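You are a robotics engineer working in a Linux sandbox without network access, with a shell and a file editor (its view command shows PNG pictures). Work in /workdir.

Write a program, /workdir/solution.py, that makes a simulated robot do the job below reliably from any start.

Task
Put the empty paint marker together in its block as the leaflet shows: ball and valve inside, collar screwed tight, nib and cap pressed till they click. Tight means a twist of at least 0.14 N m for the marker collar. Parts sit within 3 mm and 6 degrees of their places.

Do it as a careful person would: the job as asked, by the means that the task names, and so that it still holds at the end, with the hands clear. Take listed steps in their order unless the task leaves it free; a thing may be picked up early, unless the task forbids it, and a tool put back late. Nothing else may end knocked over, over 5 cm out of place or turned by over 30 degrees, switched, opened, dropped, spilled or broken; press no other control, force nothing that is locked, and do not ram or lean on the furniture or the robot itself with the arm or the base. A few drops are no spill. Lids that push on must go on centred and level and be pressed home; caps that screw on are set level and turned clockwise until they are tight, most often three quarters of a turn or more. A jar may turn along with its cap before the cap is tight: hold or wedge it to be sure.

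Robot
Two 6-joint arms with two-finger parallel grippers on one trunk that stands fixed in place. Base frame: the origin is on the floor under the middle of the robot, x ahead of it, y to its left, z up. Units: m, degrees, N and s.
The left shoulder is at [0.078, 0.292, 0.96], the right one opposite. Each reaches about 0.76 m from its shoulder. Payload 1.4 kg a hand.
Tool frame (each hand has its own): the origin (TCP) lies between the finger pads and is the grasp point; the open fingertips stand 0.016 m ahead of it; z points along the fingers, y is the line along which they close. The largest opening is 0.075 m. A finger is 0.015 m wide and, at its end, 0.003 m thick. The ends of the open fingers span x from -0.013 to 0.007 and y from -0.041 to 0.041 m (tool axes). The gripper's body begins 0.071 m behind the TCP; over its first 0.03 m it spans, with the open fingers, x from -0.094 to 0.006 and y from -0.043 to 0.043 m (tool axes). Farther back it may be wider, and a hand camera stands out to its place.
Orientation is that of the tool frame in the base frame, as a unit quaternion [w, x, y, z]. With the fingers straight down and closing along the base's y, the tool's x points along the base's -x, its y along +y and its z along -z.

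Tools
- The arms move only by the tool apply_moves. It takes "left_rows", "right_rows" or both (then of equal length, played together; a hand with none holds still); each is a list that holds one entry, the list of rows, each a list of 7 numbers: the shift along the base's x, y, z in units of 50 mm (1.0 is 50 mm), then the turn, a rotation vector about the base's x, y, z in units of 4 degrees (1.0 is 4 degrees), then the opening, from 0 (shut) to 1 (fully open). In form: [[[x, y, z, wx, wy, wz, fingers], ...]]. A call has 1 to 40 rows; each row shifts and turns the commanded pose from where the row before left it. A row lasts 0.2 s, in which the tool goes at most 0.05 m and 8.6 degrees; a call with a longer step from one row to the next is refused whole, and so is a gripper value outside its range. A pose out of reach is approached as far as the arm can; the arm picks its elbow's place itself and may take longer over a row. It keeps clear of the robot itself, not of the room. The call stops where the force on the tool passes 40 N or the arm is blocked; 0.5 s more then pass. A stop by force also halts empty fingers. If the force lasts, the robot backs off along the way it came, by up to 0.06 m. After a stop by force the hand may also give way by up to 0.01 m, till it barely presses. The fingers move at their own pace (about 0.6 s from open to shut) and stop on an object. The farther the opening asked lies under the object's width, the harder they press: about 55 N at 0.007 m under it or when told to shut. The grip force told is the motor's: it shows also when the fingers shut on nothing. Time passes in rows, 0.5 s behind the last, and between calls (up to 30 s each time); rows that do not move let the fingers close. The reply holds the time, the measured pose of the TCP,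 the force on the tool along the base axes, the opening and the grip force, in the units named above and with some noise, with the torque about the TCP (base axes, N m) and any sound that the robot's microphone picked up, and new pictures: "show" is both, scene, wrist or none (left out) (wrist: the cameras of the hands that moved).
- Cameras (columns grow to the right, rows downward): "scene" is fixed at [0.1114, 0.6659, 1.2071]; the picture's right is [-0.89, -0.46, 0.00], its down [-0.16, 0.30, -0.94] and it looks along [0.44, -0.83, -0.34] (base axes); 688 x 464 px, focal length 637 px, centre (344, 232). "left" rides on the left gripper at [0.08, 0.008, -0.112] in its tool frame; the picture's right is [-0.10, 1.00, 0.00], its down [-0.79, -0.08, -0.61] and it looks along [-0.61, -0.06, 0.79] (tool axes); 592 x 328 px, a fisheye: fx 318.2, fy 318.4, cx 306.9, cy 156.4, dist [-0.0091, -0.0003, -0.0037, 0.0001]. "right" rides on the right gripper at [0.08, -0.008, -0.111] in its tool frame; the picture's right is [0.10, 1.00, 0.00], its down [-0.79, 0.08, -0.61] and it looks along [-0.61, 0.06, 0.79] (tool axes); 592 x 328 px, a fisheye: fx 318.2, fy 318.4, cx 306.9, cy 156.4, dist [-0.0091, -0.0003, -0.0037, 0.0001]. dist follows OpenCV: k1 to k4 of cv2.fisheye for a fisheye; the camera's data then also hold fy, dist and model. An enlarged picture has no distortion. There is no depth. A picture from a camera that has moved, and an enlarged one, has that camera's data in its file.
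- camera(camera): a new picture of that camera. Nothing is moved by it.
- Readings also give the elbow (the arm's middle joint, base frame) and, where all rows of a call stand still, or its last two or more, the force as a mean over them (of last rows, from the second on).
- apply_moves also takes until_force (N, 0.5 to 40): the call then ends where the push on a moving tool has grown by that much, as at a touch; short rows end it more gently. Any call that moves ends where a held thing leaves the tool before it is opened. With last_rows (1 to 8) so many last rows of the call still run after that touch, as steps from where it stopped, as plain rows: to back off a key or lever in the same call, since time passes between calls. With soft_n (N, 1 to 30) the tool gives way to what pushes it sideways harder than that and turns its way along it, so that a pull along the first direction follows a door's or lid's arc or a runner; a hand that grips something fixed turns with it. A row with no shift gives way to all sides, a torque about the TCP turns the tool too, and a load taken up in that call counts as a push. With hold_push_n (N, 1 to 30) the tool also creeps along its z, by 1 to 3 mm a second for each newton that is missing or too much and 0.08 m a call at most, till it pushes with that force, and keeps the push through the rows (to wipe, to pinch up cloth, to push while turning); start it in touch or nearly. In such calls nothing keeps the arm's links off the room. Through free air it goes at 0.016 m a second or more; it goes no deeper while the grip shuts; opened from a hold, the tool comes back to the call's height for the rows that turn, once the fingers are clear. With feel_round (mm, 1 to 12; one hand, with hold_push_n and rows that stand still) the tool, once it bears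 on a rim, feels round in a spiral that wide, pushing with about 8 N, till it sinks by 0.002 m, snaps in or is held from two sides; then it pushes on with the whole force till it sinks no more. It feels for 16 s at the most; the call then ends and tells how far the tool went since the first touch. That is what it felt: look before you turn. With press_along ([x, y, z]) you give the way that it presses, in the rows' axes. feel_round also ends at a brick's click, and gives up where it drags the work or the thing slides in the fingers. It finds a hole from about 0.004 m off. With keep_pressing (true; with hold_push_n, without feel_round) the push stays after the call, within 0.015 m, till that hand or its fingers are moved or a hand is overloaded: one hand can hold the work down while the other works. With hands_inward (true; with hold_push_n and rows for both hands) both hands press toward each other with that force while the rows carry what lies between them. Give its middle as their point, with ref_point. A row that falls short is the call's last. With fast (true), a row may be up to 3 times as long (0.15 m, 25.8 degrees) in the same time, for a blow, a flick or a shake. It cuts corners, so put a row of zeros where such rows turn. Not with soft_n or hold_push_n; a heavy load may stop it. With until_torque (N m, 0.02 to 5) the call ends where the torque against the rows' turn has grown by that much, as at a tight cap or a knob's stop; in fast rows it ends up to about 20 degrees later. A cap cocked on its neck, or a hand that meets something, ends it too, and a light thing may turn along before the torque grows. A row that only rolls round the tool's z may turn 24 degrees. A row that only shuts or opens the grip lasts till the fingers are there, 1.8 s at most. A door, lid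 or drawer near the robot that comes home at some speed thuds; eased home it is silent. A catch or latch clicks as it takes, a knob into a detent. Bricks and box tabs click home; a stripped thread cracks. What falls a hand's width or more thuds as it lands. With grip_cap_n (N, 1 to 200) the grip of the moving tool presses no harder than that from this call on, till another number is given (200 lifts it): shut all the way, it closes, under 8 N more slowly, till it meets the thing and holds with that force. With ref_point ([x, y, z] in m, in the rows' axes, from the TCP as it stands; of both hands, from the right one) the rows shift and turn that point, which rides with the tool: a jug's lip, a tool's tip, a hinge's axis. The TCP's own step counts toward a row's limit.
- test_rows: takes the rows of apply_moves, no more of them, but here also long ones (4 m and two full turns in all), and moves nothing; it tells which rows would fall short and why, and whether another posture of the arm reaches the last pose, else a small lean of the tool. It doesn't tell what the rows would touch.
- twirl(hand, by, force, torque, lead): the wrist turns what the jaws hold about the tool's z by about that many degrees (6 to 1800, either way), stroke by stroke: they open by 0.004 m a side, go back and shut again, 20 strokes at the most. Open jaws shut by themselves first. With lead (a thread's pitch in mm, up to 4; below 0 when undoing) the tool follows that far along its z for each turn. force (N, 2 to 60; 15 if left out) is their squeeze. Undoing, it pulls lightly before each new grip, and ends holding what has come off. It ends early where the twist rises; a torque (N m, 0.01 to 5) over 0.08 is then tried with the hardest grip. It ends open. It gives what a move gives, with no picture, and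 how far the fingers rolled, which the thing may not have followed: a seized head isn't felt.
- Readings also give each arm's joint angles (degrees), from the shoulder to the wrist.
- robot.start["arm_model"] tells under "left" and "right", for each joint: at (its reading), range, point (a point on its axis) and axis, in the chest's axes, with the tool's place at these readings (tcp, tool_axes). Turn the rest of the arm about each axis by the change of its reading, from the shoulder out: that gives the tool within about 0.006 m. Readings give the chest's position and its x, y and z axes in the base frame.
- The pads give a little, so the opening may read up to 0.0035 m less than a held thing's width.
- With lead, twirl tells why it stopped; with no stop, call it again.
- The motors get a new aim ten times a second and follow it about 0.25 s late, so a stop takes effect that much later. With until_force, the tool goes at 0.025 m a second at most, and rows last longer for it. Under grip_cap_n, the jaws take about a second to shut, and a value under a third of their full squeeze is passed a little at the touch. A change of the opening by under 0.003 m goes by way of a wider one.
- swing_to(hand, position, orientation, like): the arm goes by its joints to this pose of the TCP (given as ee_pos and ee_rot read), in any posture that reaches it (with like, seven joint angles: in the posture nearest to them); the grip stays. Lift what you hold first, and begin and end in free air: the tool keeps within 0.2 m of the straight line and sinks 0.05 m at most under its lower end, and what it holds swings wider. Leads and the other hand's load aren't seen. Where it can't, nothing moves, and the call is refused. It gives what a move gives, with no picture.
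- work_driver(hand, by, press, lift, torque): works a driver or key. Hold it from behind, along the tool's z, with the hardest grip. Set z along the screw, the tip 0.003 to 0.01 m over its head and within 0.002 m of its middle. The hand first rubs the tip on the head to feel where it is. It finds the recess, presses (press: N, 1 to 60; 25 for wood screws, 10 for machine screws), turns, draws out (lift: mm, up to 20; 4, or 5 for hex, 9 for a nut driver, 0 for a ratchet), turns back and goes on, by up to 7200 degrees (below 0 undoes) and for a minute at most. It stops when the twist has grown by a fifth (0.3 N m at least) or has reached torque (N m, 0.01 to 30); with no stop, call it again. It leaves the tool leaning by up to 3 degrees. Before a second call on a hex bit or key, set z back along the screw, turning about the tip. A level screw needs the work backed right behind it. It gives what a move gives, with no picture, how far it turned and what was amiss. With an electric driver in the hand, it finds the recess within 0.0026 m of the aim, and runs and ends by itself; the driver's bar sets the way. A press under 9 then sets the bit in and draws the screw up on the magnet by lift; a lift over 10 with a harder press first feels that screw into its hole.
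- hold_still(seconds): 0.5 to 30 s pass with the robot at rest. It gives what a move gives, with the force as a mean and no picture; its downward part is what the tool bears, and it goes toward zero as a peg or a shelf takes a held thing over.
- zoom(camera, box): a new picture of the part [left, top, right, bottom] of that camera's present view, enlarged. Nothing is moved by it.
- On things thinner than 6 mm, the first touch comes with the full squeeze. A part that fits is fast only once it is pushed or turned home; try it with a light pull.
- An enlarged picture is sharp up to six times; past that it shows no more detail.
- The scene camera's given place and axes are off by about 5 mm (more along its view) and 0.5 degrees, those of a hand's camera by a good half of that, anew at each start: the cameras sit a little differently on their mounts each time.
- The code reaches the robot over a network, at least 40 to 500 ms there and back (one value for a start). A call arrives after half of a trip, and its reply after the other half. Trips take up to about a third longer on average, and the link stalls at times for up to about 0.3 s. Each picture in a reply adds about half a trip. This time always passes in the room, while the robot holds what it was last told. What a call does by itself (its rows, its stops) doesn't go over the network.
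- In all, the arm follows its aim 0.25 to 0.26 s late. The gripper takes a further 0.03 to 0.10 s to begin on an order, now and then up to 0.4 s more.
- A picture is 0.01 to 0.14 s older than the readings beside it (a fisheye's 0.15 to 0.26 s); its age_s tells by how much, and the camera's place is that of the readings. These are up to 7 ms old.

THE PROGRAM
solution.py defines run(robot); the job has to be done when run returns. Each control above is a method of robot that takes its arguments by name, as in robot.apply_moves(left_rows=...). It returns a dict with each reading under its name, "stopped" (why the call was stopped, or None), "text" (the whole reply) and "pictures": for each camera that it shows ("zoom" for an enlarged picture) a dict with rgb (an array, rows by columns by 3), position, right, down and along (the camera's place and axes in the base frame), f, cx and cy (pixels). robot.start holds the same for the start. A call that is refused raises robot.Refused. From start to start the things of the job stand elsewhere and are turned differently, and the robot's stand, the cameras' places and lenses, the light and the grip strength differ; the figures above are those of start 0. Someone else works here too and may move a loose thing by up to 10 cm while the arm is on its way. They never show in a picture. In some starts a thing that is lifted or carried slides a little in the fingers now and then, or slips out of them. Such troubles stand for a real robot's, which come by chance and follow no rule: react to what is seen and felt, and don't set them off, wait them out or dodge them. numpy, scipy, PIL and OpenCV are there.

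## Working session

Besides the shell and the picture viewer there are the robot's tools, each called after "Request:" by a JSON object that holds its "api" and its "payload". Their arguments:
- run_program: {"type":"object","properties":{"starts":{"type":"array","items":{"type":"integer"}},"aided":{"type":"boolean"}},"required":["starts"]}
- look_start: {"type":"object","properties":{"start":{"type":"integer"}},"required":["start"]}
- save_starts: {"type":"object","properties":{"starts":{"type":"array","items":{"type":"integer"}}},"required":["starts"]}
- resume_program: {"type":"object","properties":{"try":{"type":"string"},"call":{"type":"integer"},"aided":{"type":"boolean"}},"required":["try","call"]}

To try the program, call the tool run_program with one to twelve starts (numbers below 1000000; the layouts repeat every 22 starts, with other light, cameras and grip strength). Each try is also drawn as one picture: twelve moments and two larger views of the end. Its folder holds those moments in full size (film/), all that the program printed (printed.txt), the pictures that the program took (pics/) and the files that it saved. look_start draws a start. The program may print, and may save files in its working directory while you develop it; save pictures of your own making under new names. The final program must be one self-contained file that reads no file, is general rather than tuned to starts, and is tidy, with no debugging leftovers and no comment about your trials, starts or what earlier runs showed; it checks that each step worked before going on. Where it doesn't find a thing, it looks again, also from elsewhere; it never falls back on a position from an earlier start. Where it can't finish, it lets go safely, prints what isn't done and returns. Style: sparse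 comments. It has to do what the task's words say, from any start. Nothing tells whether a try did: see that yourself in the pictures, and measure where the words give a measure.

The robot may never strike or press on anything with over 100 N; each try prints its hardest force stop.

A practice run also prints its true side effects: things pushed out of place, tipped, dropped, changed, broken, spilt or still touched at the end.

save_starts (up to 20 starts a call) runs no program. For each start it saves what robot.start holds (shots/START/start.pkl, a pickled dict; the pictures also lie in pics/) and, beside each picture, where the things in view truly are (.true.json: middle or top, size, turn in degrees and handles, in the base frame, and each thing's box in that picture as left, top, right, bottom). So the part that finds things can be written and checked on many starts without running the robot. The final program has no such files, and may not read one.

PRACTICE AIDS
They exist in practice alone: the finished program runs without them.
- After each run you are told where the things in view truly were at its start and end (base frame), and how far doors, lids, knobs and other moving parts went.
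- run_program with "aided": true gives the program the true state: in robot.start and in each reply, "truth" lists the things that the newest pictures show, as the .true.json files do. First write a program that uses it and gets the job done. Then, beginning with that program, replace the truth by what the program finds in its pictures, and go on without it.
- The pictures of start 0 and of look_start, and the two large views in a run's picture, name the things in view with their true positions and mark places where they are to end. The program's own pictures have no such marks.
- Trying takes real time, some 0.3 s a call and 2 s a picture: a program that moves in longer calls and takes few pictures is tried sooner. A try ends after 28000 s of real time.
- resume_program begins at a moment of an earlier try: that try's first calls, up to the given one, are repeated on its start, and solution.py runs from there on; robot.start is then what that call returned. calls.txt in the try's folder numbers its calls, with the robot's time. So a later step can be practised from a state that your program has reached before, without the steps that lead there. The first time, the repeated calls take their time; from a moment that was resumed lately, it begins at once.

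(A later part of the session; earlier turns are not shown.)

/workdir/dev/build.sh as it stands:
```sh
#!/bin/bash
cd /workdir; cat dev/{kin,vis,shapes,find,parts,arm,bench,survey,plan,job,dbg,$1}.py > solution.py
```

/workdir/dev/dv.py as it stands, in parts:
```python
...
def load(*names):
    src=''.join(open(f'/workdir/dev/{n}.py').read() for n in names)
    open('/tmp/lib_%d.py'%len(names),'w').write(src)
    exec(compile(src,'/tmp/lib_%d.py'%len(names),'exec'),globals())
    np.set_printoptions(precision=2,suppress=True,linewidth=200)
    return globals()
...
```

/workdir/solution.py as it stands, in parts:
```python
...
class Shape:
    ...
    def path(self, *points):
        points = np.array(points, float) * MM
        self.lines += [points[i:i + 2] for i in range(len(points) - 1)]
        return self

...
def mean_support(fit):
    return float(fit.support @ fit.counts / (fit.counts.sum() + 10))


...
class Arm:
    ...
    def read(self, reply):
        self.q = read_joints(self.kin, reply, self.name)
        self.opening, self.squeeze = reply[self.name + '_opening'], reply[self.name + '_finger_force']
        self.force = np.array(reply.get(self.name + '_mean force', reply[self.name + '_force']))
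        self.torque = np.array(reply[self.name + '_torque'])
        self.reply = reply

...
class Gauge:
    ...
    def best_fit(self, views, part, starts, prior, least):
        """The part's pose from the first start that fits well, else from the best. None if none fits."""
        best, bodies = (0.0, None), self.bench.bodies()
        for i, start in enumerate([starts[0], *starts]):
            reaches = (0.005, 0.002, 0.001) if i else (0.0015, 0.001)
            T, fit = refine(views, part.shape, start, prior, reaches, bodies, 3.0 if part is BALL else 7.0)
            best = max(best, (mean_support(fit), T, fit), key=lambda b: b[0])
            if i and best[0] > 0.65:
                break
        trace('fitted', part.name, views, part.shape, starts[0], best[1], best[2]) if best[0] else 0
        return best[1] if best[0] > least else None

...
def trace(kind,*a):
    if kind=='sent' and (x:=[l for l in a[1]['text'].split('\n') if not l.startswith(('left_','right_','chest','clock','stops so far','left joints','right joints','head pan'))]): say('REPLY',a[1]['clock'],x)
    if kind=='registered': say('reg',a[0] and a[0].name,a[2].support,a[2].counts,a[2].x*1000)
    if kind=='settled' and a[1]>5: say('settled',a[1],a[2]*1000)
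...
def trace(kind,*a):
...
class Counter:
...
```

```bash
cd /workdir && cat dev/kin.py dev/vis.py dev/shapes.py
```

```text
import collections
import contextlib
import functools
import itertools
import math

import cv2
import numpy as np
from scipy.spatial import ConvexHull
from scipy.spatial.distance import cdist
from scipy.spatial.transform import Rotation

UP = np.array([0.0, 0.0, 1.0])
DEG = math.pi / 180
MM = 0.001
FULL = 0.075


def unit(v):
    v = np.asarray(v, float)
    return v / (np.linalg.norm(v, axis=-1, keepdims=True) + 1e-12)


def rot(v):
    return cv2.Rodrigues(np.asarray(v, float))[0]


def rotvec(R):
    return Rotation.from_matrix(R).as_rotvec()


def frame(R=None, p=(0, 0, 0)):
    T = np.eye(4)
    if R is not None:
        T[:3, :3] = R
    T[:3, 3] = p
    return T


def inv(T):
    return frame(T[:3, :3].T, -T[:3, :3].T @ T[:3, 3])


def apply(T, pts):
    return np.asarray(pts, float) @ T[:3, :3].T + T[:3, 3]


def gap(A, B):
    """Shift and turn that lead from pose A to pose B."""
    return np.r_[B[:3, 3] - A[:3, 3], rotvec(B[:3, :3] @ A[:3, :3].T)]


def nudge(T, d):
    return frame(rot(d[3:]) @ T[:3, :3], T[:3, 3] + d[:3])


def shifted(T, d):
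    return frame(None, d) @ T


class Kinematics:
    JOINTS = [0, 1, 3, 4, 5, 6]

    def __init__(self, model, chest):
        j = self.JOINTS
        self.at = np.radians(model['at'])[j]
        self.low, self.high = np.radians(model['range'])[j].T
        self.point = np.array(model['point'])[j] + chest
        self.axis = unit(np.array(model['axis'])[j])
        u, _, vt = np.linalg.svd(np.array(model['tool_axes']).T)
        self.tool = frame(u @ vt, np.array(model['tcp']) + chest)
        p = self.point
        self.sense = np.sign(self.axis[0, 2])
        self.offset = np.linalg.norm((p[1] - p[0])[:2])
        self.upper, self.fore = np.linalg.norm(p[2] - p[1]), np.linalg.norm(p[3] - p[2])
        self.bend = math.acos((p[3] - p[2])[2] / self.fore) - self.at[1] - self.at[2]
        wrist = p[5] + self.axis[5] * ((p[4] - p[5]) @ self.axis[5])
        self.link = np.linalg.norm(wrist - p[3])
        self.wrist = apply(inv(self.tool), wrist)

    def links(self, q):
        T, out = np.eye(4), []
        for a, p, d in zip(self.axis, self.point, q - self.at):
            R = rot(a * d)
            T = T @ frame(R, p - R @ p)
            out.append(T)
        return np.array(out)

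    def fk(self, q):
        return self.links(q)[-1] @ self.tool

    def chain(self, q):
        L = self.links(q)
        axes = np.einsum('nij,nj->ni', L[:, :3, :3], self.axis)
        points = np.einsum('nij,nj->ni', L[:, :3, :3], self.point) + L[:, :3, 3]
        return L[-1] @ self.tool, axes, points

    def jacobian(self, q):
        T, axes, points = self.chain(q)
        return T, np.vstack([np.cross(axes, T[:3, 3] - points).T, axes.T])

    def rough_ik(self, T):
        """The elbow-up posture that comes nearest to a pose, whatever the joints' ranges."""
        w = apply(T, self.wrist)
        dx, dy = (w - self.point[0])[:2]
        yaw = math.atan2(dy, dx)
        R = rot(-yaw * UP) @ T[:3, :3]
        side = math.asin(np.clip(R[1, 2], -1, 1))
        pitch = math.atan2(R[0, 2], R[2, 2]) % (2 * math.pi)
        roll = math.atan2(R[1, 0], R[1, 1])
        r = math.hypot(dx, dy) - self.offset - self.link * math.sin(pitch)
        h = w[2] - self.point[1, 2] - self.link * math.cos(pitch)
        c = (r * r + h * h - self.upper ** 2 - self.fore ** 2) / (2 * self.upper * self.fore)
        c = min(max(c, -0.995), 0.995)
        elbow = math.acos(c)
        q1 = math.atan2(r, h) - math.atan2(self.fore * math.sin(elbow), self.upper + self.fore * c)
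        q2 = elbow - self.bend
        s = self.sense
        return np.array([s * yaw, q1, q2, pitch - q1 - q2, math.pi / 2 - s * side, s * roll])


def read_pose(reply, hand):
    w, x, y, z = reply[hand + '_ee_rot']
    return frame(Rotation.from_quat([x, y, z, w]).as_matrix(), reply[hand + '_ee_pos'])


def read_joints(kin, reply, hand):
    """Joint angles, sharpened by the finer reading of the tool's pose."""
    q = np.radians(reply[hand + '_joint angles'])[kin.JOINTS]
    T, J = kin.jacobian(q)
    w = np.r_[[1 / 0.00012] * 3, [1 / (0.05 * DEG)] * 3]
    A = J * w[:, None]
    return q + np.linalg.solve(A.T @ A + np.eye(6) / (0.032 * DEG) ** 2, A.T @ (w * gap(T, read_pose(reply, hand))))


# ---------------------------------------------------------------- shapes and pictures

def half_spaces(points):
    planes = ConvexHull(points).equations
    return planes[np.unique(planes.round(5), axis=0, return_index=True)[1]]


def corners(lo, hi):
    return np.array(list(itertools.product(*zip(lo, hi))), float)


def circle(r, z, n=20, x=0.0, y=0.0):
    a = np.arange(n) * 2 * math.pi / n
    return np.c_[x + r * np.cos(a), y + r * np.sin(a), np.full(n, z)]


class Shape:
    """Convex pieces plus the edges that they show in a picture. Built in mm, kept in m."""

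    def __init__(self):
        self.pieces, self.planes, self.lines, self.rings, self.flanks = [], [], [], [], []
        self.radius = None

    def solid(self, points, creases=False):
        points = np.asarray(points, float) * MM
        planes = half_spaces(points)
        self.pieces.append(points)
        self.planes.append(planes)
        if creases:
            on = np.abs(points @ planes[:, :3].T + planes[:, 3]) < 2e-5
            for i, j in itertools.combinations(range(len(points)), 2):
                if (on[i] & on[j]).sum() >= 2:
                    self.lines.append(points[[i, j]])
        return self

    def box(self, lo, hi, creases=True):
        return self.solid(corners(lo, hi), creases)

    def path(self, *points):
        points = np.array(points, float) * MM
        self.lines += [points[i:i + 2] for i in range(len(points) - 1)]
        return self

    def oblong(self, x, y, z, dx, dy):
        return self.path(*[(x + i * dx / 2, y + j * dy / 2, z) for i, j in ((1, 1), (1, -1), (-1, -1), (-1, 1), (1, 1))])

    def ring(self, r, z, x=0.0, y=0.0):
        self.rings.append(np.array([r, z, x, y]) * MM)
        return self

    def lathe(self, *profile, rings=(0, -1)):
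        self.solid(np.vstack([circle(r, z) for r, z in profile]))
        self.flanks += [np.array(a + b) * MM for a, b in zip(profile, profile[1:])]
        for i in rings:
            self.ring(*profile[i])
        return self

    def sphere(self, r):
        self.radius = r * MM
        return self.solid(np.vstack([circle(r * math.cos(a), r + r * math.sin(a), 10) for a in np.linspace(-1.4, 1.4, 7)]))

    def points(self):
        return np.vstack(self.pieces)

    def contour(self, eye, step):
        """Points on the edges as seen from eye, their tangents and the number of the edge of each."""
        lines, runs = list(self.lines), []
        far, bearing = math.hypot(eye[0], eye[1]), math.atan2(eye[1], eye[0])
        for r0, z0, r1, z1 in self.flanks:
            c = (r0 + (r1 - r0) * (eye[2] - z0) / (z1 - z0)) / (far + 1e-9)
            if abs(c) < 1:
                for a in (bearing + math.acos(c), bearing - math.acos(c)):
                    lines.append(np.array([[r * math.cos(a), r * math.sin(a), z] for r, z in ((r0, z0), (r1, z1))]))
        for a, b in lines:
            length = math.dist(a, b)
            n = min(int(length / step + 0.4), 60)
            runs.append((a + (b - a) * ((np.arange(n) + 0.5) / max(n, 1))[:, None], np.tile((b - a) / length, (n, 1))))
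        for r, z, x, y in self.rings:
            c = circle(1.0, 0.0, int(np.clip(2 * math.pi * r / step, 8, 90)))
            runs.append((c * r + [x, y, z], c[:, [1, 0, 2]] * [-1, 1, 0]))
        if self.radius:
            ray = eye - self.radius * UP
            k = self.radius / np.linalg.norm(ray)
            ray = unit(ray)
            side = unit(np.cross(ray, [0.6, 0.8, -0.1]))
            c = circle(1.0, 0.0, int(np.clip(2 * math.pi * self.radius / step, 12, 60))) @ [side, np.cross(ray, side), ray]
            runs.append((self.radius * (UP + k * ray + math.sqrt(1 - k * k) * c), np.cross(ray, c)))
        ids = np.concatenate([np.full(len(p), i) for i, (p, _) in enumerate(runs)])
        return np.vstack([p for p, _ in runs]), np.vstack([t for _, t in runs]), ids

    def hides(self, eye, points, grow):
        hidden = np.zeros(len(points), bool)
        for planes in self.planes:
            start = planes[:, :3] @ eye + planes[:, 3] - grow
            rate = (points - eye) @ planes[:, :3].T
            t = -start / np.where(np.abs(rate) < 1e-12, 1e-12, rate)
            enter = np.where(rate < 0, t, 0.0).max(1, initial=0.0)
            hidden |= enter < np.where(rate >= 0, t, 1.0).min(1, initial=1.0)
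        return hidden


class View:
    """An enlarged picture, its camera's pose and the parts of the robot that stand in it."""

    def __init__(self, picture, pose, screens=()):
        self.rgb = picture['rgb']
        self.f, self.centre = picture['f'], np.array([picture['cx'], picture['cy']]) - 0.5
        self.size = np.array(self.rgb.shape[1::-1])
        self.soft = cv2.GaussianBlur(self.rgb.astype(np.float32), (0, 0), 0.8)
        self.pose = pose
        self.screens = [(shape, inv(pose) @ T, grow) for shape, T, grow in screens]

    def pixels(self, local):
        return local[..., :2] / np.maximum(local[..., 2:], 0.01) * self.f + self.centre

    def project(self, points):
        return self.pixels(apply(inv(self.pose), points))

    def scale(self, point):
        return self.f / max(apply(inv(self.pose), point)[2], 0.03)

    def inside(self, uv, margin=3):
        return ((uv > margin) & (uv < self.size - 1 - margin)).all(-1)

    def sample(self, image, uv):
        flat = np.float32(uv).reshape(-1, uv.shape[-2], 2)
        out = cv2.remap(image, flat, None, cv2.INTER_LINEAR, borderMode=cv2.BORDER_REPLICATE)
        return out.reshape(uv.shape[:-1] + image.shape[2:])

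    def mask(self, bodies):
        """1 in the pixels that the bodies cover."""
        mask = np.zeros(self.size[::-1], np.float32)
        for shape, T in bodies:
            for points in shape.pieces:
                local = apply(inv(self.pose) @ T, points)
                ahead = local[:, 2] > 0.02
                a, b = local[ahead, None], local[~ahead]
                cuts = a + (b - a) * (a[..., 2:] - 0.02) / (a[..., 2:] - b[:, 2:])
                if ahead.any():
                    uv = self.pixels(np.vstack([local[ahead], cuts.reshape(-1, 3)]))
                    cv2.fillConvexPoly(mask, cv2.convexHull(np.int32(uv.round())), 1)
        return mask

    def sees(self, points, bodies=()):
        seen = self.inside(self.project(points))
        screens = [(s, self.pose @ T, grow) for s, T, grow in self.screens]
        for shape, T, grow in screens + [(s, T, -0.00012) for s, T in bodies]:
            back = inv(T)
            seen[seen] = ~shape.hides(apply(back, self.pose[:3, 3]), apply(back, points[seen]), grow)
        return seen

    def outline(self, shape, T, others=(), step=7.0):
        """Visible edge points of a body (in its own frame), their pixels, normals and edge numbers."""
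        points, tangents, ids = shape.contour(apply(inv(T), self.pose[:3, 3]), step / self.scale(T[:3, 3]))
        keep = self.sees(apply(T, points), [(shape, T)] + [b for b in others if b[0] is not shape])
        points, tangents = points[keep], tangents[keep]
        uv = self.project(apply(T, points))
        along = unit(self.project(apply(T, points + 1e-4 * tangents)) - uv)
        return points, uv, along[:, ::-1] * [1, -1], ids[keep]

    def steps(self, uv, normals, reach):
        """Offsets and strengths of the clearest colour steps across each edge point."""
        s = np.arange(-reach - 2, reach + 3)
        line = uv[:, None] + normals[:, None] * s[:, None]
        along = normals[:, None, ::-1] * [1, -1]
        tone = sum(self.sample(self.soft, line + along * k) for k in (-3, -1.5, 0, 1.5, 3)) / 5
        g = np.sqrt(((tone[:, 2:] - tone[:, :-2]) ** 2).mean(-1)) / 2
        a, b, c = g[:, :-2], g[:, 1:-1], g[:, 2:]
        faint = 0.012 * (tone[:, 2:-2].mean(-1) + 45)
        nearby = cv2.dilate(g, np.ones((1, 9), np.uint8))[:, 1:-1]
        peak = np.where((b > a) & (b >= c) & (b > 0.3 * nearby), b * b / (b * b + faint ** 2), 0.0)
        peak *= self.inside(line[:, 2:-2], 1)
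        offset = s[2:-2] + np.clip(0.5 * (a - c) / np.minimum(a - 2 * b + c, -1e-9), -0.5, 0.5)
        best = np.argsort(-peak, 1)[:, :5]
        return np.take_along_axis(offset, best, 1), np.take_along_axis(peak, best, 1) ** 2


Fit = collections.namedtuple('Fit', 'x info support counts')


def fit_edges(terms, prior, reach, others=(), rounds=2, step=7.0):
    """Finds the parameters x that lay the edges on the pictures.

    terms: (view, shape, place), where place(x) is the body's pose; prior: spread of each parameter
    or their covariance; reach: how far (m) the edges may lie from where they are expected.
    """
    prior = np.asarray(prior, float)
    stiff = np.linalg.inv(prior) if prior.ndim == 2 else np.diag(prior ** -2.0)
    x, info = np.zeros(len(stiff)), np.zeros_like(stiff)
    support, counts = np.zeros(len(terms)), np.zeros(len(terms))
    for turn in range(rounds):
        rows = []
        for i, (view, shape, place) in enumerate(terms):
            T = place(x)
            mates = [(s, p(x)) for v, s, p in terms if v is view]
            points, uv, normals, ids = view.outline(shape, T, list(others) + mates, step)
            counts[i] = len(points)
            if len(points):
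                span = int(np.clip(reach * view.scale(T[:3, 3]) / 3 ** turn, 3, 60))
                J = np.stack([((view.project(apply(place(x + d), points)) - uv) * normals).sum(1) / 1e-5
                              for d in np.eye(len(x)) * 1e-5], 1)
                share = np.minimum(1.0, (8 / np.bincount(ids)[ids]) ** 0.5)
                rows.append((J, *view.steps(uv, normals, span), np.full(len(uv), span), share, np.full(len(uv), i)))
        if not rows:
            break
        J, offset, strength, span, share, term = map(np.concatenate, zip(*rows))
        dx = np.zeros(len(x))
        for k in np.r_[np.linspace(1, 0, 14), 0, 0]:
            sigma = (0.8 * (span / 1.6) ** k)[:, None]
            like = strength * np.exp(-0.5 * ((offset - (J @ dx)[:, None]) / sigma) ** 2)
            w = like / (like.sum(1, keepdims=True) + 0.15) * share[:, None] / sigma ** 2
            info = J.T @ (J * w.sum(1)[:, None])
            dx = np.linalg.solve(info + stiff, J.T @ (w * offset).sum(1) - stiff @ x)
        x = x + dx
        near = (np.sqrt(strength) * np.exp(-0.5 * ((offset - (J @ dx)[:, None]) / 1.3) ** 2)).max(1)
        support = np.bincount(term, near, len(terms)) / np.maximum(counts, 1)
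    return Fit(x, info, support, counts)


BOARD = (Shape().box((-200, -65, -18), (200, 65, 0), False).oblong(0, 0, 0, 400, 130)
         .box((-26, -26, 0), (26, 26, 36), False).oblong(0, 0, 36, 51.9, 51.9)
         .box((-100, -32, 0), (-70, -8, 12), False).oblong(-85, -20, 12, 29.9, 23.9).oblong(-85, -20, 12, 16.3, 11.3)
         .box((-174, 1, 0), (-146, 29, 8), False).oblong(-160, 15, 8, 27.9, 27.9).ring(7.7, 8, -160, 15)
         .solid(np.vstack([circle(8, z, 12, 85, -20) for z in (0, 1.4)])).ring(8.15, 1.4, 85, -20))
for _x, _y in itertools.product((-26, 26), repeat=2):
    BOARD.path((_x, _y, 2), (_x, _y, 35))
RING = Shape().solid(np.vstack([circle(8.5, z, 12, 85, -20) for z in (0, 1.4)]))
AROUND = Shape().box((-320, -190, -19), (320, 190, -18), False)
BARREL = (Shape().lathe((13, 36), (13, 46), (13, 81.9), (13, 89), rings=(1, 2))
          .lathe((9.6, 89), (9.6, 104), rings=(1,)))
STAND = (Shape().box((-60, -450, 800), (175, 450, 870), False)
         .solid(np.vstack([circle(35, z, 8, -20) for z in (870, 1380)])))
FINGER = ((16, -6, 2), (-9, -29, 6.5), (-36, -57, 18), (-51, -97, 24), (-68, -97, 24))


@functools.lru_cache(maxsize=None)
def hand_shape(opening):
    """The hand in its tool frame, at an opening in mm."""
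    shape = Shape().box((-94, -43, -86), (6, 43, -66), False)
    shape.solid(np.vstack([circle(30, z, 10, -44) for z in (-86, -200)]))
    for side in (-1, 1):
        for levels in zip(FINGER, FINGER[1:]):
            shape.solid([(x, side * (opening / 2 + y), z)
                         for z, heel, thick in levels for x in (6, heel) for y in (0, thick)])
    return shape


def finger_edges(opening):
    """The fingers' outline as the hand's own camera sees it, at an opening in mm."""
    shape = Shape()
    edges = (((6, 2.94, 14), (5.8, 6.76, -7)), ((6.2, 7.45, -12), (6, 20.5, -43)), ((-9, -0.4, 12), (-42.7, 1.5, -26)),
             ((4, 0, 16), (-4, 0, 16)))
    for side, edge in itertools.product((-1, 1), edges[:4 if opening > 20 else 2]):
        shape.path(*[(x, side * (opening / 2 + y), z) for x, y, z in edge])
    return shape


def leaflet_shape():
    """The stand in the frame of its printed face, with the sheet's edges and rules."""
    foot = np.array([(x, y, z) for x in (-210, 210) for y, z in ((-3, -5.2), (148.5, 257.2), (154, 255), (196, -5.2))])
    shape = Shape().solid(foot @ LEAN[:3, :3]).oblong(0, 148.5, 0, 420, 297).ring(45, 0, *DISC[:2] / MM)
    for x in (-101, 0, 101):
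        shape.path((x, 9, 0), (x, 268, 0))
    return shape.path((-202, 138, 0), (202, 138, 0))


LEAN = frame(rot([60 * DEG, 0, 0]), (0, 0, 0.0052))
DISC = np.array([0.152, 0.064, 0.0])
LEAFLET = leaflet_shape()
BEADS = unit([p for p in itertools.product((-1, 0, 1), repeat=3) if np.abs(p).sum() in (1, 3)]) * 1.1


class Part:
    """A loose part: origin in its foot, z up as it sits in the marker. Figures in mm and degrees.

    waist: where it is pinched; lean: its tilt when it lies; entry, seat: the height of its foot on its base as it
    enters and when home; depth: how far it is let down before the fingers open; rest: how high it may then stand.
    """

    def __init__(self, name, shape, waist, lean, entry, seat, depth, rest, leeway, hover=12, base=None):
        self.name, self.shape, self.base, self.lean = name, shape, base, lean * DEG
        self.length = shape.points[:, 2].max()
        self.middle = self.length / 2 * UP
        self.waist, self.entry, self.seat, self.hover = waist * MM, entry * MM, seat * MM, hover * MM
        self.depth, self.rest, self.leeway = depth * MM, rest * MM, leeway * MM


BALL = Part('ball', Shape().sphere(5.5), waist=5.5, lean=0, entry=106.5, seat=2, depth=0, rest=0, leeway=2)
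VALVE = Part('valve', Shape().lathe((4.8, 0), (7.1, 4), (7.1, 22), rings=(0, 1)).lathe((9.6, 22), (9.6, 24))
             .lathe((6, 24), (6, 33), rings=(1,)).lathe((3.5, 33), (3.5, 34.5)),
             waist=23, lean=82, entry=104, seat=82, depth=12, rest=2, leeway=1.2)
COLLAR = Part('collar', Shape().lathe((13.1, 0), (13.5, 1), (13.5, 19), (13, 20.1), rings=(0, 2, 3)).ring(10.4, 0)
              .lathe((11.3, 20.1), (10.87, 45)),
              waist=33, lean=95, entry=106, seat=91, depth=8, rest=9.5, leeway=1.2)
NIB = Part('nib', Shape().solid([(i * x, j * y, z) for x, y, z in ((6, 3.5, 0), (7.5, 5, 1.5), (7.5, 5, 31), (7.5, 3.6, 34))
                                 for i in (-1, 1) for j in (-1, 1)], creases=True),
           waist=29.5, lean=90, entry=45, seat=29.2, depth=11, rest=8, leeway=0.8, base=COLLAR)
CAP = Part('cap', Shape().lathe((13.8, 0), (13.72, 45.5), (12.6, 48)).ring(11.8, 0),
           waist=33, lean=90, entry=45, seat=20, depth=20, rest=8, leeway=0.8, hover=28, base=COLLAR)
PARTS = BALL, VALVE, COLLAR, NIB, CAP
SLOT = Shape().oblong(0, 0, 45, 15.8, 10.8)
```

```bash
cd /workdir && cat dev/find.py dev/parts.py
```

```text
# ---------------------------------------------------------------- finding the board and the leaflet

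def hues(view):
    """Redness, yellowness and brightness of each pixel, against the grey that fills most of a picture."""
    log = np.log(view.soft + 12)
    red, yellow = log[..., 0] - log[..., 1], log[..., 1] - log[..., 2]
    bright = view.soft.mean(-1)
    grey = (np.abs(red) + np.abs(yellow) < 0.22) & (bright > 50)
    if grey.mean() > 0.03:
        red, yellow = red - np.median(red[grey]), yellow - np.median(yellow[grey])
    return red, yellow, bright


def level(x, y, z, yaw):
    return frame(rot(yaw * UP), (x, y, z))


def lattice(half, step):
    steps = np.arange(-half, half + step / 2, step)
    return np.array([(x, y, 0) for x in steps for y in steps])


def refine(views, shape, T, prior, reaches, others=(), step=7.0):
    for reach in reaches:
        fit = fit_edges([(v, shape, functools.partial(nudge, T)) for v in views], prior, reach, others, step=step)
        T = nudge(T, fit.x)
    return T, fit


def mean_support(fit):
    return float(fit.support @ fit.counts / (fit.counts.sum() + 10))


def locate_board(view, heights, expected=None):
    """The board's pose as this view has it, and how well its edges agree."""
    red, yellow, bright = hues(view)
    wood = (red > 0.1) & (yellow > 0.22) & (red < yellow)
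    vote = np.float32(wood) - np.float32((yellow < 0.15) & (bright > 55))
    cell, half = 0.006, 42
    grid = np.stack(np.meshgrid(np.arange(0, 1.0, cell), np.arange(-0.65, 0.65, cell), [0.0], indexing='ij'), -1)[:, :, 0]
    stamp = np.stack(np.meshgrid(*[np.arange(-half, half + 1) * cell] * 2, [0.0], indexing='ij'), -1)[:, :, 0]
    stamps = []
    for yaw in np.arange(0, 180, 3) * DEG:
        out = (np.abs(stamp @ rot(yaw * UP))[..., :2] - [0.205, 0.07]).max(-1)
        stamps.append((yaw, np.float32(out < 0) - np.float32((out > 0) & (out < 0.04))))
    guesses = []
    for z in heights:
        uv = view.project(grid + (z - 0.009) * UP)
        plan = view.sample(vote, uv) * view.inside(uv)
        matches = [(cv2.minMaxLoc(cv2.matchTemplate(plan, s, cv2.TM_CCORR))[1::2], yaw) for yaw, s in stamps]
        (score, (j, i)), yaw = max(matches)
        guesses.append((score, *grid[i + half, j + half, :2], z, yaw))
    best = None, 0.0
    for _, x, y, z, yaw in sorted(guesses)[-3:]:
        for turn, slide in itertools.product((0, math.pi), (0, -0.02, 0.02)):
            if expected is not None and math.cos(yaw + turn - expected) < 0.9:
                continue
            T = level(x, y, z, yaw + turn) @ frame(None, (slide, 0, 0))
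            T, fit = refine([view], BOARD, T, [0.02] * 3 + [0.04] * 3, (0.02, 0.008), [(BARREL, T)])
            if mean_support(fit) > best[1] and fit.counts[0] > 40:
                best = T, mean_support(fit)
    return best


def locate_leaflet(view, table, others):
    """The leaflet's pose, found from the orange disc on it, and how well its edges agree."""
    red, yellow, bright = hues(view)
    free = 1 - view.mask([(s, view.pose @ T) for s, T, _ in view.screens] + others)
    orange = np.float32((red > 0.4) & (red > yellow))
    paper = np.float32(bright * (np.abs(yellow) < 0.12)) / 255
    maps = np.dstack([(orange - 0.5) * free, paper * free, free])
    across = np.linspace(-0.2, 0.2, 21)
    probes = (np.vstack([circle(r, 0, 12) for r in (0.02, 0.038)]) + DISC, circle(0.056, 0) + DISC,
              np.array([(x, y, 0) for x in across for y in (0.015, 0.04, 0.135, 0.2)]),
              np.array([(x, y, 0) for x in across for y in (-0.015, -0.035)]))
    _, _, stats, middles = cv2.connectedComponentsWithStats(np.uint8(orange))
    guesses = []
    for i in 1 + np.argsort(-stats[1:, cv2.CC_STAT_AREA])[:3]:
        ray = view.pose[:3, :3] @ np.r_[(middles[i] - view.centre) / view.f, 1]
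        disc = view.pose[:3, 3] + ray * (table + apply(LEAN, DISC)[2] - view.pose[2, 3]) / min(ray[2], -0.05)
        discs = disc + lattice(0.06, 0.01)
        for yaw in np.arange(0, 360, 4) * DEG:
            R = rot(yaw * UP) @ LEAN[:3, :3]
            if R[:, 2] @ ray < 0:
                inner, outer, on, off = (view.sample(maps, view.project(discs[:, None] + (p - DISC) @ R.T)).mean(1)
                                         for p in probes)
                score = inner[:, 0] - outer[:, 0] + on[:, 1] / (on[:, 2] + 0.05) - off[:, 1] / (off[:, 2] + 0.05)
                guesses.append((score.max(), yaw, frame(R, discs[score.argmax()] - R @ DISC)))
    best = None, 0.0
    for _, _, T in sorted(guesses, key=lambda g: -g[0])[:14]:
        T, fit = refine([view], LEAFLET, T, [0.02, 0.02, 0.001, 0.003, 0.003, 0.08], (0.02, 0.008), others)
        if mean_support(fit) > best[1] and fit.counts[0] > 60:
            best = T, mean_support(fit)
    return best


# ---------------------------------------------------------------- finding the loose parts

Sighting = collections.namedtuple('Sighting', 'score support part pose')
PALE, DARK, ORANGE, KNOWN = range(4)
TINT = {BALL: PALE, VALVE: PALE, COLLAR: DARK, NIB: PALE, CAP: ORANGE}
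RAYS = circle(1.0, 0.0, 24)[:, :2]


def ramp(x, low, high):
    return np.clip((x - low) / (high - low), 0, 1)


def tints(view, board, others):
    """Per pixel: whether something pale, dark or orange stands before the wood or the table, and whether that can be told."""
    log = np.log(view.soft + 12)
    tone = np.dstack([log[..., 0] - log[..., 1], log[..., 1] - log[..., 2], log.mean(-1)])
    covered = view.mask([(s, view.pose @ T) for s, T, _ in view.screens] + others + [(RING, board)])
    outline = cv2.blur(view.mask([(BOARD, board)]), (5, 5))
    known = (cv2.dilate(covered, np.ones((9, 9))) == 0) & (np.abs(outline - 0.5) > 0.49)
    known[[0, -1]] = known[:, [0, -1]] = False
    wood = known & (outline > 0.5)
    table = known & ~wood & (view.mask([(AROUND, board)]) > 0)
    usual = np.float32([0.18, 0.29, 0.27])
    if table.sum() > 8000:
        tone -= np.median(tone[table][::7], 0)
    elif wood.sum() > 8000:
        tone -= np.median(tone[wood][::7], 0) - usual
    else:
        return np.zeros(known.shape + (4,), np.float32)
    red, yellow, light = cv2.split(tone)
    grain = np.median((red + yellow)[wood][::7]) if wood.sum() > 8000 else usual[:2].sum()
    plain = np.float32(table & (np.abs(red) + np.abs(yellow) < 0.05) & (np.abs(light) < 0.3))
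    lighter = light - cv2.blur(light * plain, (71, 71)) / (cv2.blur(plain, (71, 71)) + 0.02)
    odd = np.where(wood, ramp(grain - red - yellow, 0.06, 0.15),
                   np.maximum(ramp(red + yellow, 0.07, 0.14) * ramp(lighter, -0.45, -0.2), ramp(lighter, 0.06, 0.16)))
    orange = ramp(red, 0.4, 0.6)
    sunk = cv2.morphologyEx(light, cv2.MORPH_BLACKHAT, np.ones((int(0.06 * view.scale(board[:3, 3])) | 1,) * 2))
    dark = np.maximum(ramp(np.minimum(sunk, -lighter), 0.2, 0.65) * ramp(red + yellow, 0.3, 0.2), ramp(-light, 0.6, 0.9)) * (1 - orange)
    large = cv2.morphologyEx(orange, cv2.MORPH_OPEN, np.ones((int(0.009 * view.scale(board[:3, 3])) + 1,) * 2))
    return np.float32(np.dstack([np.maximum(odd, orange) * (1 - large) * (1 - dark), dark, orange, known]) * known[..., None])


def remoteness(points):
    return np.maximum(np.abs(points[..., :2]) - [0.26, 0.14], 0).max(-1)


def floor_at(points):
    """The height of the board or table under points given in the board's frame."""
    return np.where((np.abs(points[..., :2]) < [0.2005, 0.0655]).all(-1), 0.0, -0.018)


@functools.lru_cache(maxsize=None)
def stances(part):
    """The ways in which a part can rest, its middle over the origin: (how unlikely, its poses for each yaw)."""
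    if part is BALL:
        return [(0.0, np.eye(4)[None])]
    lying = rot([0, part.lean, 0])
    ways = [(0.0, np.eye(3), 180 if part is NIB else 1), (0.0, lying, 360)]
    ways += [(0.02, lying @ rot(math.pi / 2 * UP), 360)] * (part is NIB)
    ways += [(0.1, rot([0, math.pi, 0]), 1)] * (part in (COLLAR, CAP))
    out = []
    for odds, R, span in ways:
        T = frame(R, np.r_[-R[:2] @ part.middle, -(part.shape.points @ R[2]).min()])
        out.append((odds, np.array([level(0, 0, 0, yaw * DEG) @ T for yaw in range(0, span, 10)])))
    return out


def contrast(views, part, poses, shifts):
    """For each pose and shift: the part's tint inside its outline, less that just outside."""
    total = 0
    for view in views:
        middle = poses[:, :3, :3] @ part.middle + poses[:, :3, 3]
        centre = view.project(middle)[:, None]
        uv = view.project(part.shape.points @ poses[:, :3, :3].transpose(0, 2, 1) + poses[:, None, :3, 3]) - centre
        rim = ((uv @ RAYS.T).max(1)[:, None] / np.maximum(RAYS @ RAYS.T, 1e-6)).min(-1)
        radii = np.stack([0.3 * rim, 0.7 * rim, rim + 0.002 * view.scale(middle[0]) + 1], 1)
        probes = (centre[:, None] + radii[..., None] * RAYS).reshape(-1, 2)
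        moves = view.project(middle[0] + shifts) - centre[0]
        seen = view.sample(view.tints, probes + moves[:, None])[..., [TINT[part], KNOWN]]
        total += seen.reshape(len(shifts), len(poses), 3, len(RAYS), 2).mean(3)
    share = total[..., 0] / (total[..., 1] + 0.1)
    return (share @ [0.4, 0.6, -1]).T


def likeness(views, part, poses, shifts):
    """For each pose and shift: the share of the part's edges that have an edge of the picture near them."""
    total, middle = 0, apply(poses[0], part.middle)
    for view in views:
        k = 1.5 / MM / view.scale(middle)
        corner = view.project(middle) * k - 90
        patch = cv2.warpAffine(view.soft, np.c_[np.eye(2) * k, -corner], (180, 180), borderMode=cv2.BORDER_REPLICATE)
        gy, gx = np.gradient(np.log(cv2.GaussianBlur(patch, (0, 0), 0.6) + 45), axis=(0, 1))
        power = [((gx * x + gy * y) ** 2).mean(-1) for x, y in RAYS[:12]]
        edges = np.array([cv2.GaussianBlur(cv2.dilate((p / (power[0] + power[6] + 0.025 ** 2)) ** 6, np.ones((5, 5))), (0, 0), 0.8)
                          for p in power])
        moves = view.project(middle + shifts) - view.project(middle)
        rows = []
        for T in poses:
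            _, uv, normals, _ = view.outline(part.shape, T, (), 3.5 / k)
            j, i = np.clip(np.rint((uv + moves[:, None]) * k - corner), 0, 179).astype(int).transpose(2, 0, 1)
            rows.append(edges[np.abs(normals @ RAYS[:12].T).argmax(1), i, j].sum(1) / (len(uv) + 3))
        total += np.array(rows)
    return total / len(views)


def blobs(views, board, tint, count):
    """The spots on the bench at which most views show something small with that tint."""
    grid = lattice(0.45, 0.003).reshape(301, 301, 3)
    grid[..., 2] = floor_at(grid) + 0.007
    total = np.zeros((301, 301, 2), np.float32)
    for view in views:
        uv = view.project(apply(board, grid))
        total += view.sample(view.tints, uv)[..., [tint, KNOWN]] * view.inside(uv)[..., None]
    plan = cv2.GaussianBlur(total[..., 0] / (total[..., 1] + 0.15 * total[..., 1].max() + 1e-6), (0, 0), 1.2)
    plan = cv2.GaussianBlur(cv2.morphologyEx(plan, cv2.MORPH_TOPHAT, np.ones((25, 25))), (0, 0), 0.5 if tint == PALE else 2.5)
    plan /= np.float32(1 + 6 * remoteness(grid))
    peaks = np.argwhere((plan >= cv2.dilate(plan, np.ones((11, 11)))) & (plan > 0.2))
    return [grid[i, j] * [1, 1, 0] for i, j in sorted(peaks, key=lambda p: -plan[tuple(p)])[:count]]


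def best_views(views, point, bodies, count):
    spots = point + BEADS * 0.008
    shares = [view.sees(spots, bodies).mean() for view in views]
    ranked = sorted(zip(shares, views), key=lambda pair: -pair[0] ** 2 * pair[1].scale(point))
    return [view for share, view in ranked if share > 0.4][:count]


def agreement(views, shape, T, bodies):
    """How well a body's edges lie on the pictures, each of which may be a little off."""
    fits = [refine([view], shape, T, [0.0003] * 3 + [0.003] * 3, (0.0012,), bodies, 5.0)[1] for view in views]
    return float(sum(fit.support @ fit.counts for fit in fits) / (sum(fit.counts[0] for fit in fits) + 3))


def rest_fit(views, part, T, bodies, reaches=(0.004, 0.0012), step=5.0):
    """Slides and turns a resting part till its edges lie on the pictures."""
    for reach in reaches:
        pivot = frame(None, part.middle)

        def place(x, middle=T @ pivot):
            return nudge(middle, x) @ inv(pivot)
        turns = [0.03, 0.03, 0.15] if abs(T[2, 2]) < 0.9 else [0.003, 0.003, 0.15 if part is NIB else 1e-4]
        fit = fit_edges([(view, part.shape, place) for view in views], [0.003, 0.003, 0.0001] + turns, reach, bodies, step=step)
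        T = place(fit.x)
    return T, agreement(views, part.shape, T, bodies)


def sightings(views, board, bodies, part, spot):
    """What speaks for each way in which the part could rest near a spot of the board's frame, the best first."""
    spots = spot + lattice(0.006 if part is BALL else 0.015, 0.0015 if part is BALL else 0.0025)
    spots[:, 2] = floor_at(spots)
    spots = apply(board, spots)
    middle = spots[len(spots) // 2]
    views = best_views(views, middle + 0.012 * UP, bodies, 7)
    guesses, found = [], []
    for odds, poses in stances(part) if views else ():
        scores = contrast(views, part, shifted(poses, middle), spots - middle)
        if scores.max() > 0.15:
            scores += 1.5 * likeness(views[:3], part, shifted(poses, middle), spots - middle)
            first = scores.max(1).argmax()
            for k in {first, (first + 18) % len(poses)}:
                guesses.append((scores[k].max(), odds, shifted(poses[k], spots[scores[k].argmax()])))
    for score, odds, T in guesses:
        if score > 0.75 * max(g[0] for g in guesses):
            T, support = rest_fit(views[:5], part, T, bodies)
            score = contrast(views, part, T[None], np.zeros((1, 3)))[0, 0] + support
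            found.append(Sighting(score - odds, support, part, T))
    return sorted(found, key=lambda s: -s.score)


def detect(views, board, bodies, parts, misses=()):
    """The most likely pose of each part, no two in one place. Misses are (part, point) where a close look found nothing."""
    def middle(s):
        return apply(s.pose, s.part.middle)

    def worth(s):
        missed = sum(part is s.part and math.dist(point, middle(s)) < 0.015 for part, point in misses)
        return s.score - 2 * remoteness(apply(inv(board), middle(s))) - 0.25 * missed

    for view in views:
        view.tints = tints(view, board, [b for b in bodies if b[0] is not BOARD])
    spots = {tint: blobs(views, board, tint, 3 if tint == ORANGE else 8) for tint in {TINT[part] for part in parts}}
    seen = [s for part in parts for spot in spots[TINT[part]] for s in sightings(views, board, bodies, part, spot)]
    trace('sightings', seen)
    chosen = {}
    for s in sorted(seen, key=worth, reverse=True):
        if s.part not in chosen and worth(s) > 0.6 and all(math.dist(middle(s), middle(o)) > 0.014 for o in chosen.values()):
            chosen[s.part] = s
    trace('note', 'detected', [(p.name, round(worth(s), 2), middle(s) * 1000, round(s.pose[2, 2])) for p, s in chosen.items()])
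    return {part: s.pose for part, s in chosen.items()}
```

```bash
cd /workdir && cat dev/ed.py && cat > dev/final.py <<'EOF'
import ast,sys,re,collections
src=''.join(open(f'/workdir/dev/{n}.py').read() for n in 'kin vis shapes find parts arm bench survey plan job main'.split())
lines=src.split('\n'); drop=set()
for node in ast.walk(ast.parse(src)):
    if isinstance(node,ast.Expr) and lines[node.lineno-1].strip().startswith('trace('):
        drop|=set(range(node.lineno-1,node.end_lineno))
src='\n'.join(l for i,l in enumerate(lines) if i not in drop)
a='(mean_support(fit), T, fit)'; assert src.count(a)==1
src=src.replace(a,'(mean_support(fit), T)')
assert 'trace' not in src
tree=ast.parse(src)
open('/workdir/solution.py','w').write(src)
used=collections.Counter()
for n in ast.walk(tree):
    if isinstance(n,ast.Name) and isinstance(n.ctx,ast.Load): used[n.id]+=1
    if isinstance(n,ast.Attribute) and isinstance(n.ctx,ast.Load): used[n.attr]+=1
for n in ast.walk(tree):
    if isinstance(n,(ast.FunctionDef,ast.ClassDef)) and not used[n.name] and n.name not in('run','__init__'): print('unused def',n.name)
    if isinstance(n,ast.Attribute) and isinstance(n.ctx,ast.Store) and not used[n.attr]: print('unused attr',n.attr)
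    if isinstance(n,ast.FunctionDef):
        loads={m.id for m in ast.walk(n) if isinstance(m,ast.Name) and isinstance(m.ctx,ast.Load)}
        for m in ast.walk(n):
            name=m.id if isinstance(m,ast.Name) and isinstance(m.ctx,ast.Store) else m.arg if isinstance(m,ast.arg) else None
            if name and name not in loads and name not in('_',): print('unused local',n.name,name)
for n in tree.body:
    if isinstance(n,ast.Assign):
        for m in ast.walk(n):
            if isinstance(m,ast.Name) and isinstance(m.ctx,ast.Store) and not used[m.id]: print('unused global',m.id)
L=src.split('\n'); print(len(L),'lines;',sum(len(l)>120 for l in L),'over 120; longest',max(map(len,L)))
EOF
python dev/final.py && python -c "
import sys; sys.path.insert(0,'/workdir'); import solution; print('ok')"; rm -rf __pycache__
```

```text
def sub(p,*pairs):
    s=open(p).read()
    for a,b in pairs:
        assert s.count(a)==1,(p,a,s.count(a))
        s=s.replace(a,b)
    open(p,'w').write(s)
def between(p,a,b,new):
    s=open(p).read(); assert s.count(a)==1,(a,s.count(a)); i=s.index(a); j=s.index(b,i+1) if b else len(s)
    open(p,'w').write(s[:i]+new+s[j:])
unused local sample self
unused local hidden self
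unused local way_in self
unused local best self
unused local hold_collar self
unused attr squeeze
2134 lines; 37 over 120; longest 143
ok
```

```bash
cd /workdir && dev/build.sh e15 && cat dev/sum.sh && sed -n '/#### collar/,/#### nib/p' runs/043_start65/log.txt | cut -c1-170 | head -120
```

```text
#!/bin/bash
cd /workdir; date; for d in $(ls -d runs/$1_* | sort -t t -k3 -n); do echo "== ${d#runs/} $(grep -E '^REPLY' $d/log.txt | grep -v "\]'\]$" | sed -E "s/REPLY ([0-9]+)\.[0-9] /\1/; s/heard: //; s/'//g" | cut -c1-120 | xargs -d'\n') $(grep -E '^(FAILED|DONE)' $d/log.txt)"; grep -A1 -E "^TROUBLE" $d/log.txt | grep ^TROUBLE | sed "s/'attempt', 'install', 'g', //; s/'//g" | uniq -c | cut -c5-170; grep -A30 CRASH $d/log.txt | tail -8; done
#### collar cpu 48
CHECKPOINT 2ins1 149
track [ 0.31 -0.2   0.    0.    0.    0.44] (0.8683372930180031, 0.7349193101829036)
review cap 0.8918868956009526
review nib 0.9129948238637484
review collar 0.8296816552598039
reg right [0.92] [43.] [ 1.23  0.65  2.69  5.91 -8.    0.44]
inspect collar 3 [array([ 1.24,  0.79, -0.08])]
cost inf
pick collar right [-0.66 -0.    0.75  0.  ] (0.026999999016763768, 0.04299999901676377, array([-0.02, -0.02,  0.06]))
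fit 10 recheck [-0.3  -0.57  0.12 -0.06  0.05 -0.1 ] 0.746912630681116 0
reg right [0.97] [53.] [ 0.91 -1.64  0.24 -0.33 -0.61 -0.65]
fit 11 recheck [-0.81 -1.35  0.61 -0.94  0.93  0.76] 0.5333463349903274 0
gripped collar 0.0254 32.8
reg left [0.] [0.] [0. 0. 0. 0. 0. 0.]
reg left [0.] [0.] [0. 0. 0. 0. 0. 0.]
reg left [0.] [0.] [0. 0. 0. 0. 0. 0.]
inspect collar 3 [array([ 1.23,  0.8 , -0.1 ])]
cost 1.9378161957986841
pick collar left [-0.91  0.   -0.42  0.04] (0.022599999678279633, 0.03859999967827964, array([0.01, 0.02, 0.06]))
reg left [0.88] [90.] [ 0.99 -1.63  1.39 -2.36 -1.88  0.74]
reg left [0.] [0.] [0. 0. 0. 0. 0. 0.]
fit 12 recheck [-0.64 -0.03  0.28  0.01 -0.    0.29] 0.7438494564047874 0
reg left [0.] [0.] [0. 0. 0. 0. 0. 0.]
fit 13 recheck [ 0.32 -0.22  0.19  0.03 -0.01  0.16] 0.8057058692836145 0
gripped collar 0.0208 33.2
reg left [0.] [0.] [0. 0. 0. 0. 0. 0.]
reg left [0.] [0.] [0. 0. 0. 0. 0. 0.]
reg right [0.] [0.] [0. 0. 0. 0. 0. 0.]
watch [-0.14 -0.3   0.01 -7.58  1.12 -0.  ] [0.74 0.74] [False, True, True]
unplaced 0.4638700840456273 [110.] [ 0.11 -3.14  1.22]
fit 14 collar [ 0.8   1.32  0.16  1.23 -1.06  0.  ] [0.81 0.74] [137. 100.]
reg left [0.] [0.] [0. 0. 0. 0. 0. 0.]
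watch [-0.05 -0.25  0.01 -8.64  2.09 -0.  ] [0.21 0.76 0.71] [True, True, True]
fit 15 collar [ 0.12 -0.15 -0.32 -1.13  0.41 -0.43] [0.47 0.72 0.68] [173. 173.  98.]
aimed [ 0.02 -0.28  2.37]
dip [ 2.42  0.24 -2.23] [-1.7  0.7  1.3]
dip [ 3.19  1.14 -0.05] [0.1 1.1 0.4]
settled 6 [ 0.31  0.56 -0.4   5.34 -2.34  5.36]
dip [ 2.86  1.17 -0.34] [-0.5  0.6  0.9]
reg left [0.] [0.] [0. 0. 0. 0. 0. 0.]
watch [-0.04 -0.3   0.01 -3.45 -1.75 -0.  ] [0.26 0.79 0.68] [True, True, True]
fit 16 collar [-0.61 -1.71  0.08 -0.4   0.58  0.  ] [0.74 0.67 0.5 ] [153. 198. 104.]
aimed [ 0.31 -0.81  0.63]
dip [ 1.4  -1.2  -1.86] [-0.8  0.3  1. ]
dip [3.34 0.49 0.24] [-0.3  0.2  0.9]
dip [ 1.73 -1.27 -1.93] [ 0.3 -0.4  0.7]
reg left [0.] [0.] [0. 0. 0. 0. 0. 0.]
watch [-0.19 -0.46  0.01 -6.33  4.86 -0.  ] [0.24 0.71 0.64] [True, True, True]
fit 17 collar [-0.06  0.27  0.03 -0.25  0.09 -0.  ] [0.73 0.71 0.54] [153. 197. 103.]
aimed [-0.73 -0.97  1.69]
reg left [0.] [0.] [0. 0. 0. 0. 0. 0.]
watch [-0.16 -0.12  0.01 -2.06  5.04 -0.  ] [0.26 0.75 0.61] [True, True, True]
fit 18 collar [-0.09 -0.56  0.17 -0.52  0.03  0.07] [0.72 0.62 0.43] [157. 195. 102.]
aimed [ 0.19 -0.76  2.79]
dip [2.14 0.05 0.27] [-0.8  0.4  0. ]
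dip [1.02 0.09 0.58] [-1.2  0.2  0.5]
dip [4.05 0.51 0.53] [-1.9  0.3  0.8]
reg left [0.] [0.] [0. 0. 0. 0. 0. 0.]
watch [-0.   -0.53  0.   -5.77  0.38 -0.  ] [0.22 0.73 0.65] [True, True, True]
fit 19 collar [ 0.48  0.51 -0.24  0.31  0.   -0.06] [0.74 0.66 0.55] [155. 196. 102.]
aimed [0.7  0.47 2.61]
dip [2.64 0.9  0.22] [-0.2  0.   0.3]
dip [1.75 0.31 0.08] [-1.3  0.2  0.9]
dip [ 1.49  0.75 -0.22] [-0.6  0.1  1.1]
reg left [0.] [0.] [0. 0. 0. 0. 0. 0.]
watch [-0.07 -0.47  0.01 -2.83  4.38  0.  ] [0.25 0.7  0.6 ] [True, True, True]
fit 20 collar [-0.21 -0.58  0.03 -0.21 -0.01 -0.49] [0.73 0.63 0.44] [155. 198. 103.]
aimed [ 0.02 -0.72  1.82]
dip [ 2.7  -0.12  0.3 ] [-1.4 -0.3  0. ]
dip [4.35 0.92 0.33] [-1.3  1.1  0.7]
dip [2.35 1.67 0.4 ] [-1.   1.1  0.2]
reg left [0.] [0.] [0. 0. 0. 0. 0. 0.]
watch [ 0.29 -0.69  0.   -0.5   2.64  0.  ] [0.24 0.74 0.6 ] [True, True, True]
fit 21 collar [ 0.12  0.53 -0.04  0.86  0.27  0.16] [0.68 0.67 0.53] [148. 198. 103.]
aimed [-1.35  0.38  1.7 ]
reg left [0.] [0.] [0. 0. 0. 0. 0. 0.]
watch [ 0.36 -0.54  0.   -4.04  2.34  0.  ] [0.3  0.71 0.62] [True, True, True]
fit 22 collar [ 0.79  1.5  -0.19  0.07 -0.57 -0.  ] [0.46 0.73 0.71] [169. 196.  98.]
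aimed [0.12 1.24 2.1 ]
dip [0.98 2.15 0.  ] [-0.9 -0.1  0.5]
dip [ 0.48  1.03 -2.17] [-0.5  1.2  0.8]
dip [ 0.86  0.19 -0.3 ] [-0.8  0.8  0.9]
TROUBLE the collar catches on the rim ['attempt', 'g', 'install', 'put_in', 'enter']
CHECKPOINT 2ins2 360
track [ 0.27 -0.4   0.    0.    0.   -1.63] (0.8621830430665927, 0.7397552052107871)
review cap 0.8877795723391307
review nib 0.9117032247075876
watch [-0.35  0.03  0.01  0.02  1.1  -0.  ] [0.74 0.65] [True, True]
fit 23 collar [-0.16  0.13  0.27  0.04  0.13  0.  ] [0.83 0.75] [240. 146.]
seated collar 7.271264243461112 [ 2.08 -0.2   1.17 -0.03]
CHECKPOINT 2scr1 368
track [ 0.34 -0.24  0.    0.    0.   -0.14] (0.8642971063529898, 0.7361868795793923)
review cap 0.8888468752081155
review nib 0.9070329207910238
twist cost 2.9212082102803363
reg right [0.83] [160.] [ 1.32 -2.36 -2.93 -2.6  -0.73 -2.45]
fit 24 collar [-0.52 -0.95  0.42  0.45 -0.2   0.  ] [0.88] [212.]
followed 7.271264243461112 [-0.68 -0.83 98.69  8.61 -1.21  0.01]
collar grip 21.1
idle [0.04 0.09 0.05 0.06 0.06 0.04 0.05 0.02 0.06]
fit 25 collar [-0.09 -0.26 -0.14 -0.06  0.25  0.  ] [0.81] [213.]
followed 7.133126990648359 [-0.77 -1.09 98.55  7.58  3.13 -0.01]
settled 7 [ 0.45 -0.68  1.97 -0.85  4.92 -5.14]
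collar grip 21.1
end 0.08
fit 26 collar [ 0.48 -0.35 -0.54 -0.26  0.11  0.  ] [0.83] [210.]
followed 6.5979021041565336 [-0.29 -1.44 98.01  3.04  5.08 -0.02]
collar grip 21.1
end 0.07
fit 27 collar [ 0.58 -1.06 -0.17 -0.05 -0.15  0.  ] [0.83] [213.]
followed 6.430728169733641 [ 0.29 -2.5  97.85  2.1   2.46 -0.02]
collar grip 20.8
end 0.08
fit 28 collar [-0.61  0.38 -0.7   0.17 -0.05 -0.  ] [0.84] [212.]
followed 5.733981003826799 [-0.32 -2.12 97.15  5.02  1.61 -0.01]
collar grip 20.8
end 0.05
fit 29 collar [ 0.42  0.6  -0.79  0.1   0.01 -0.  ] [0.84] [210.]
followed 4.945543868976804 [ 0.1  -1.52 96.36  6.78  1.77 -0.01]
```

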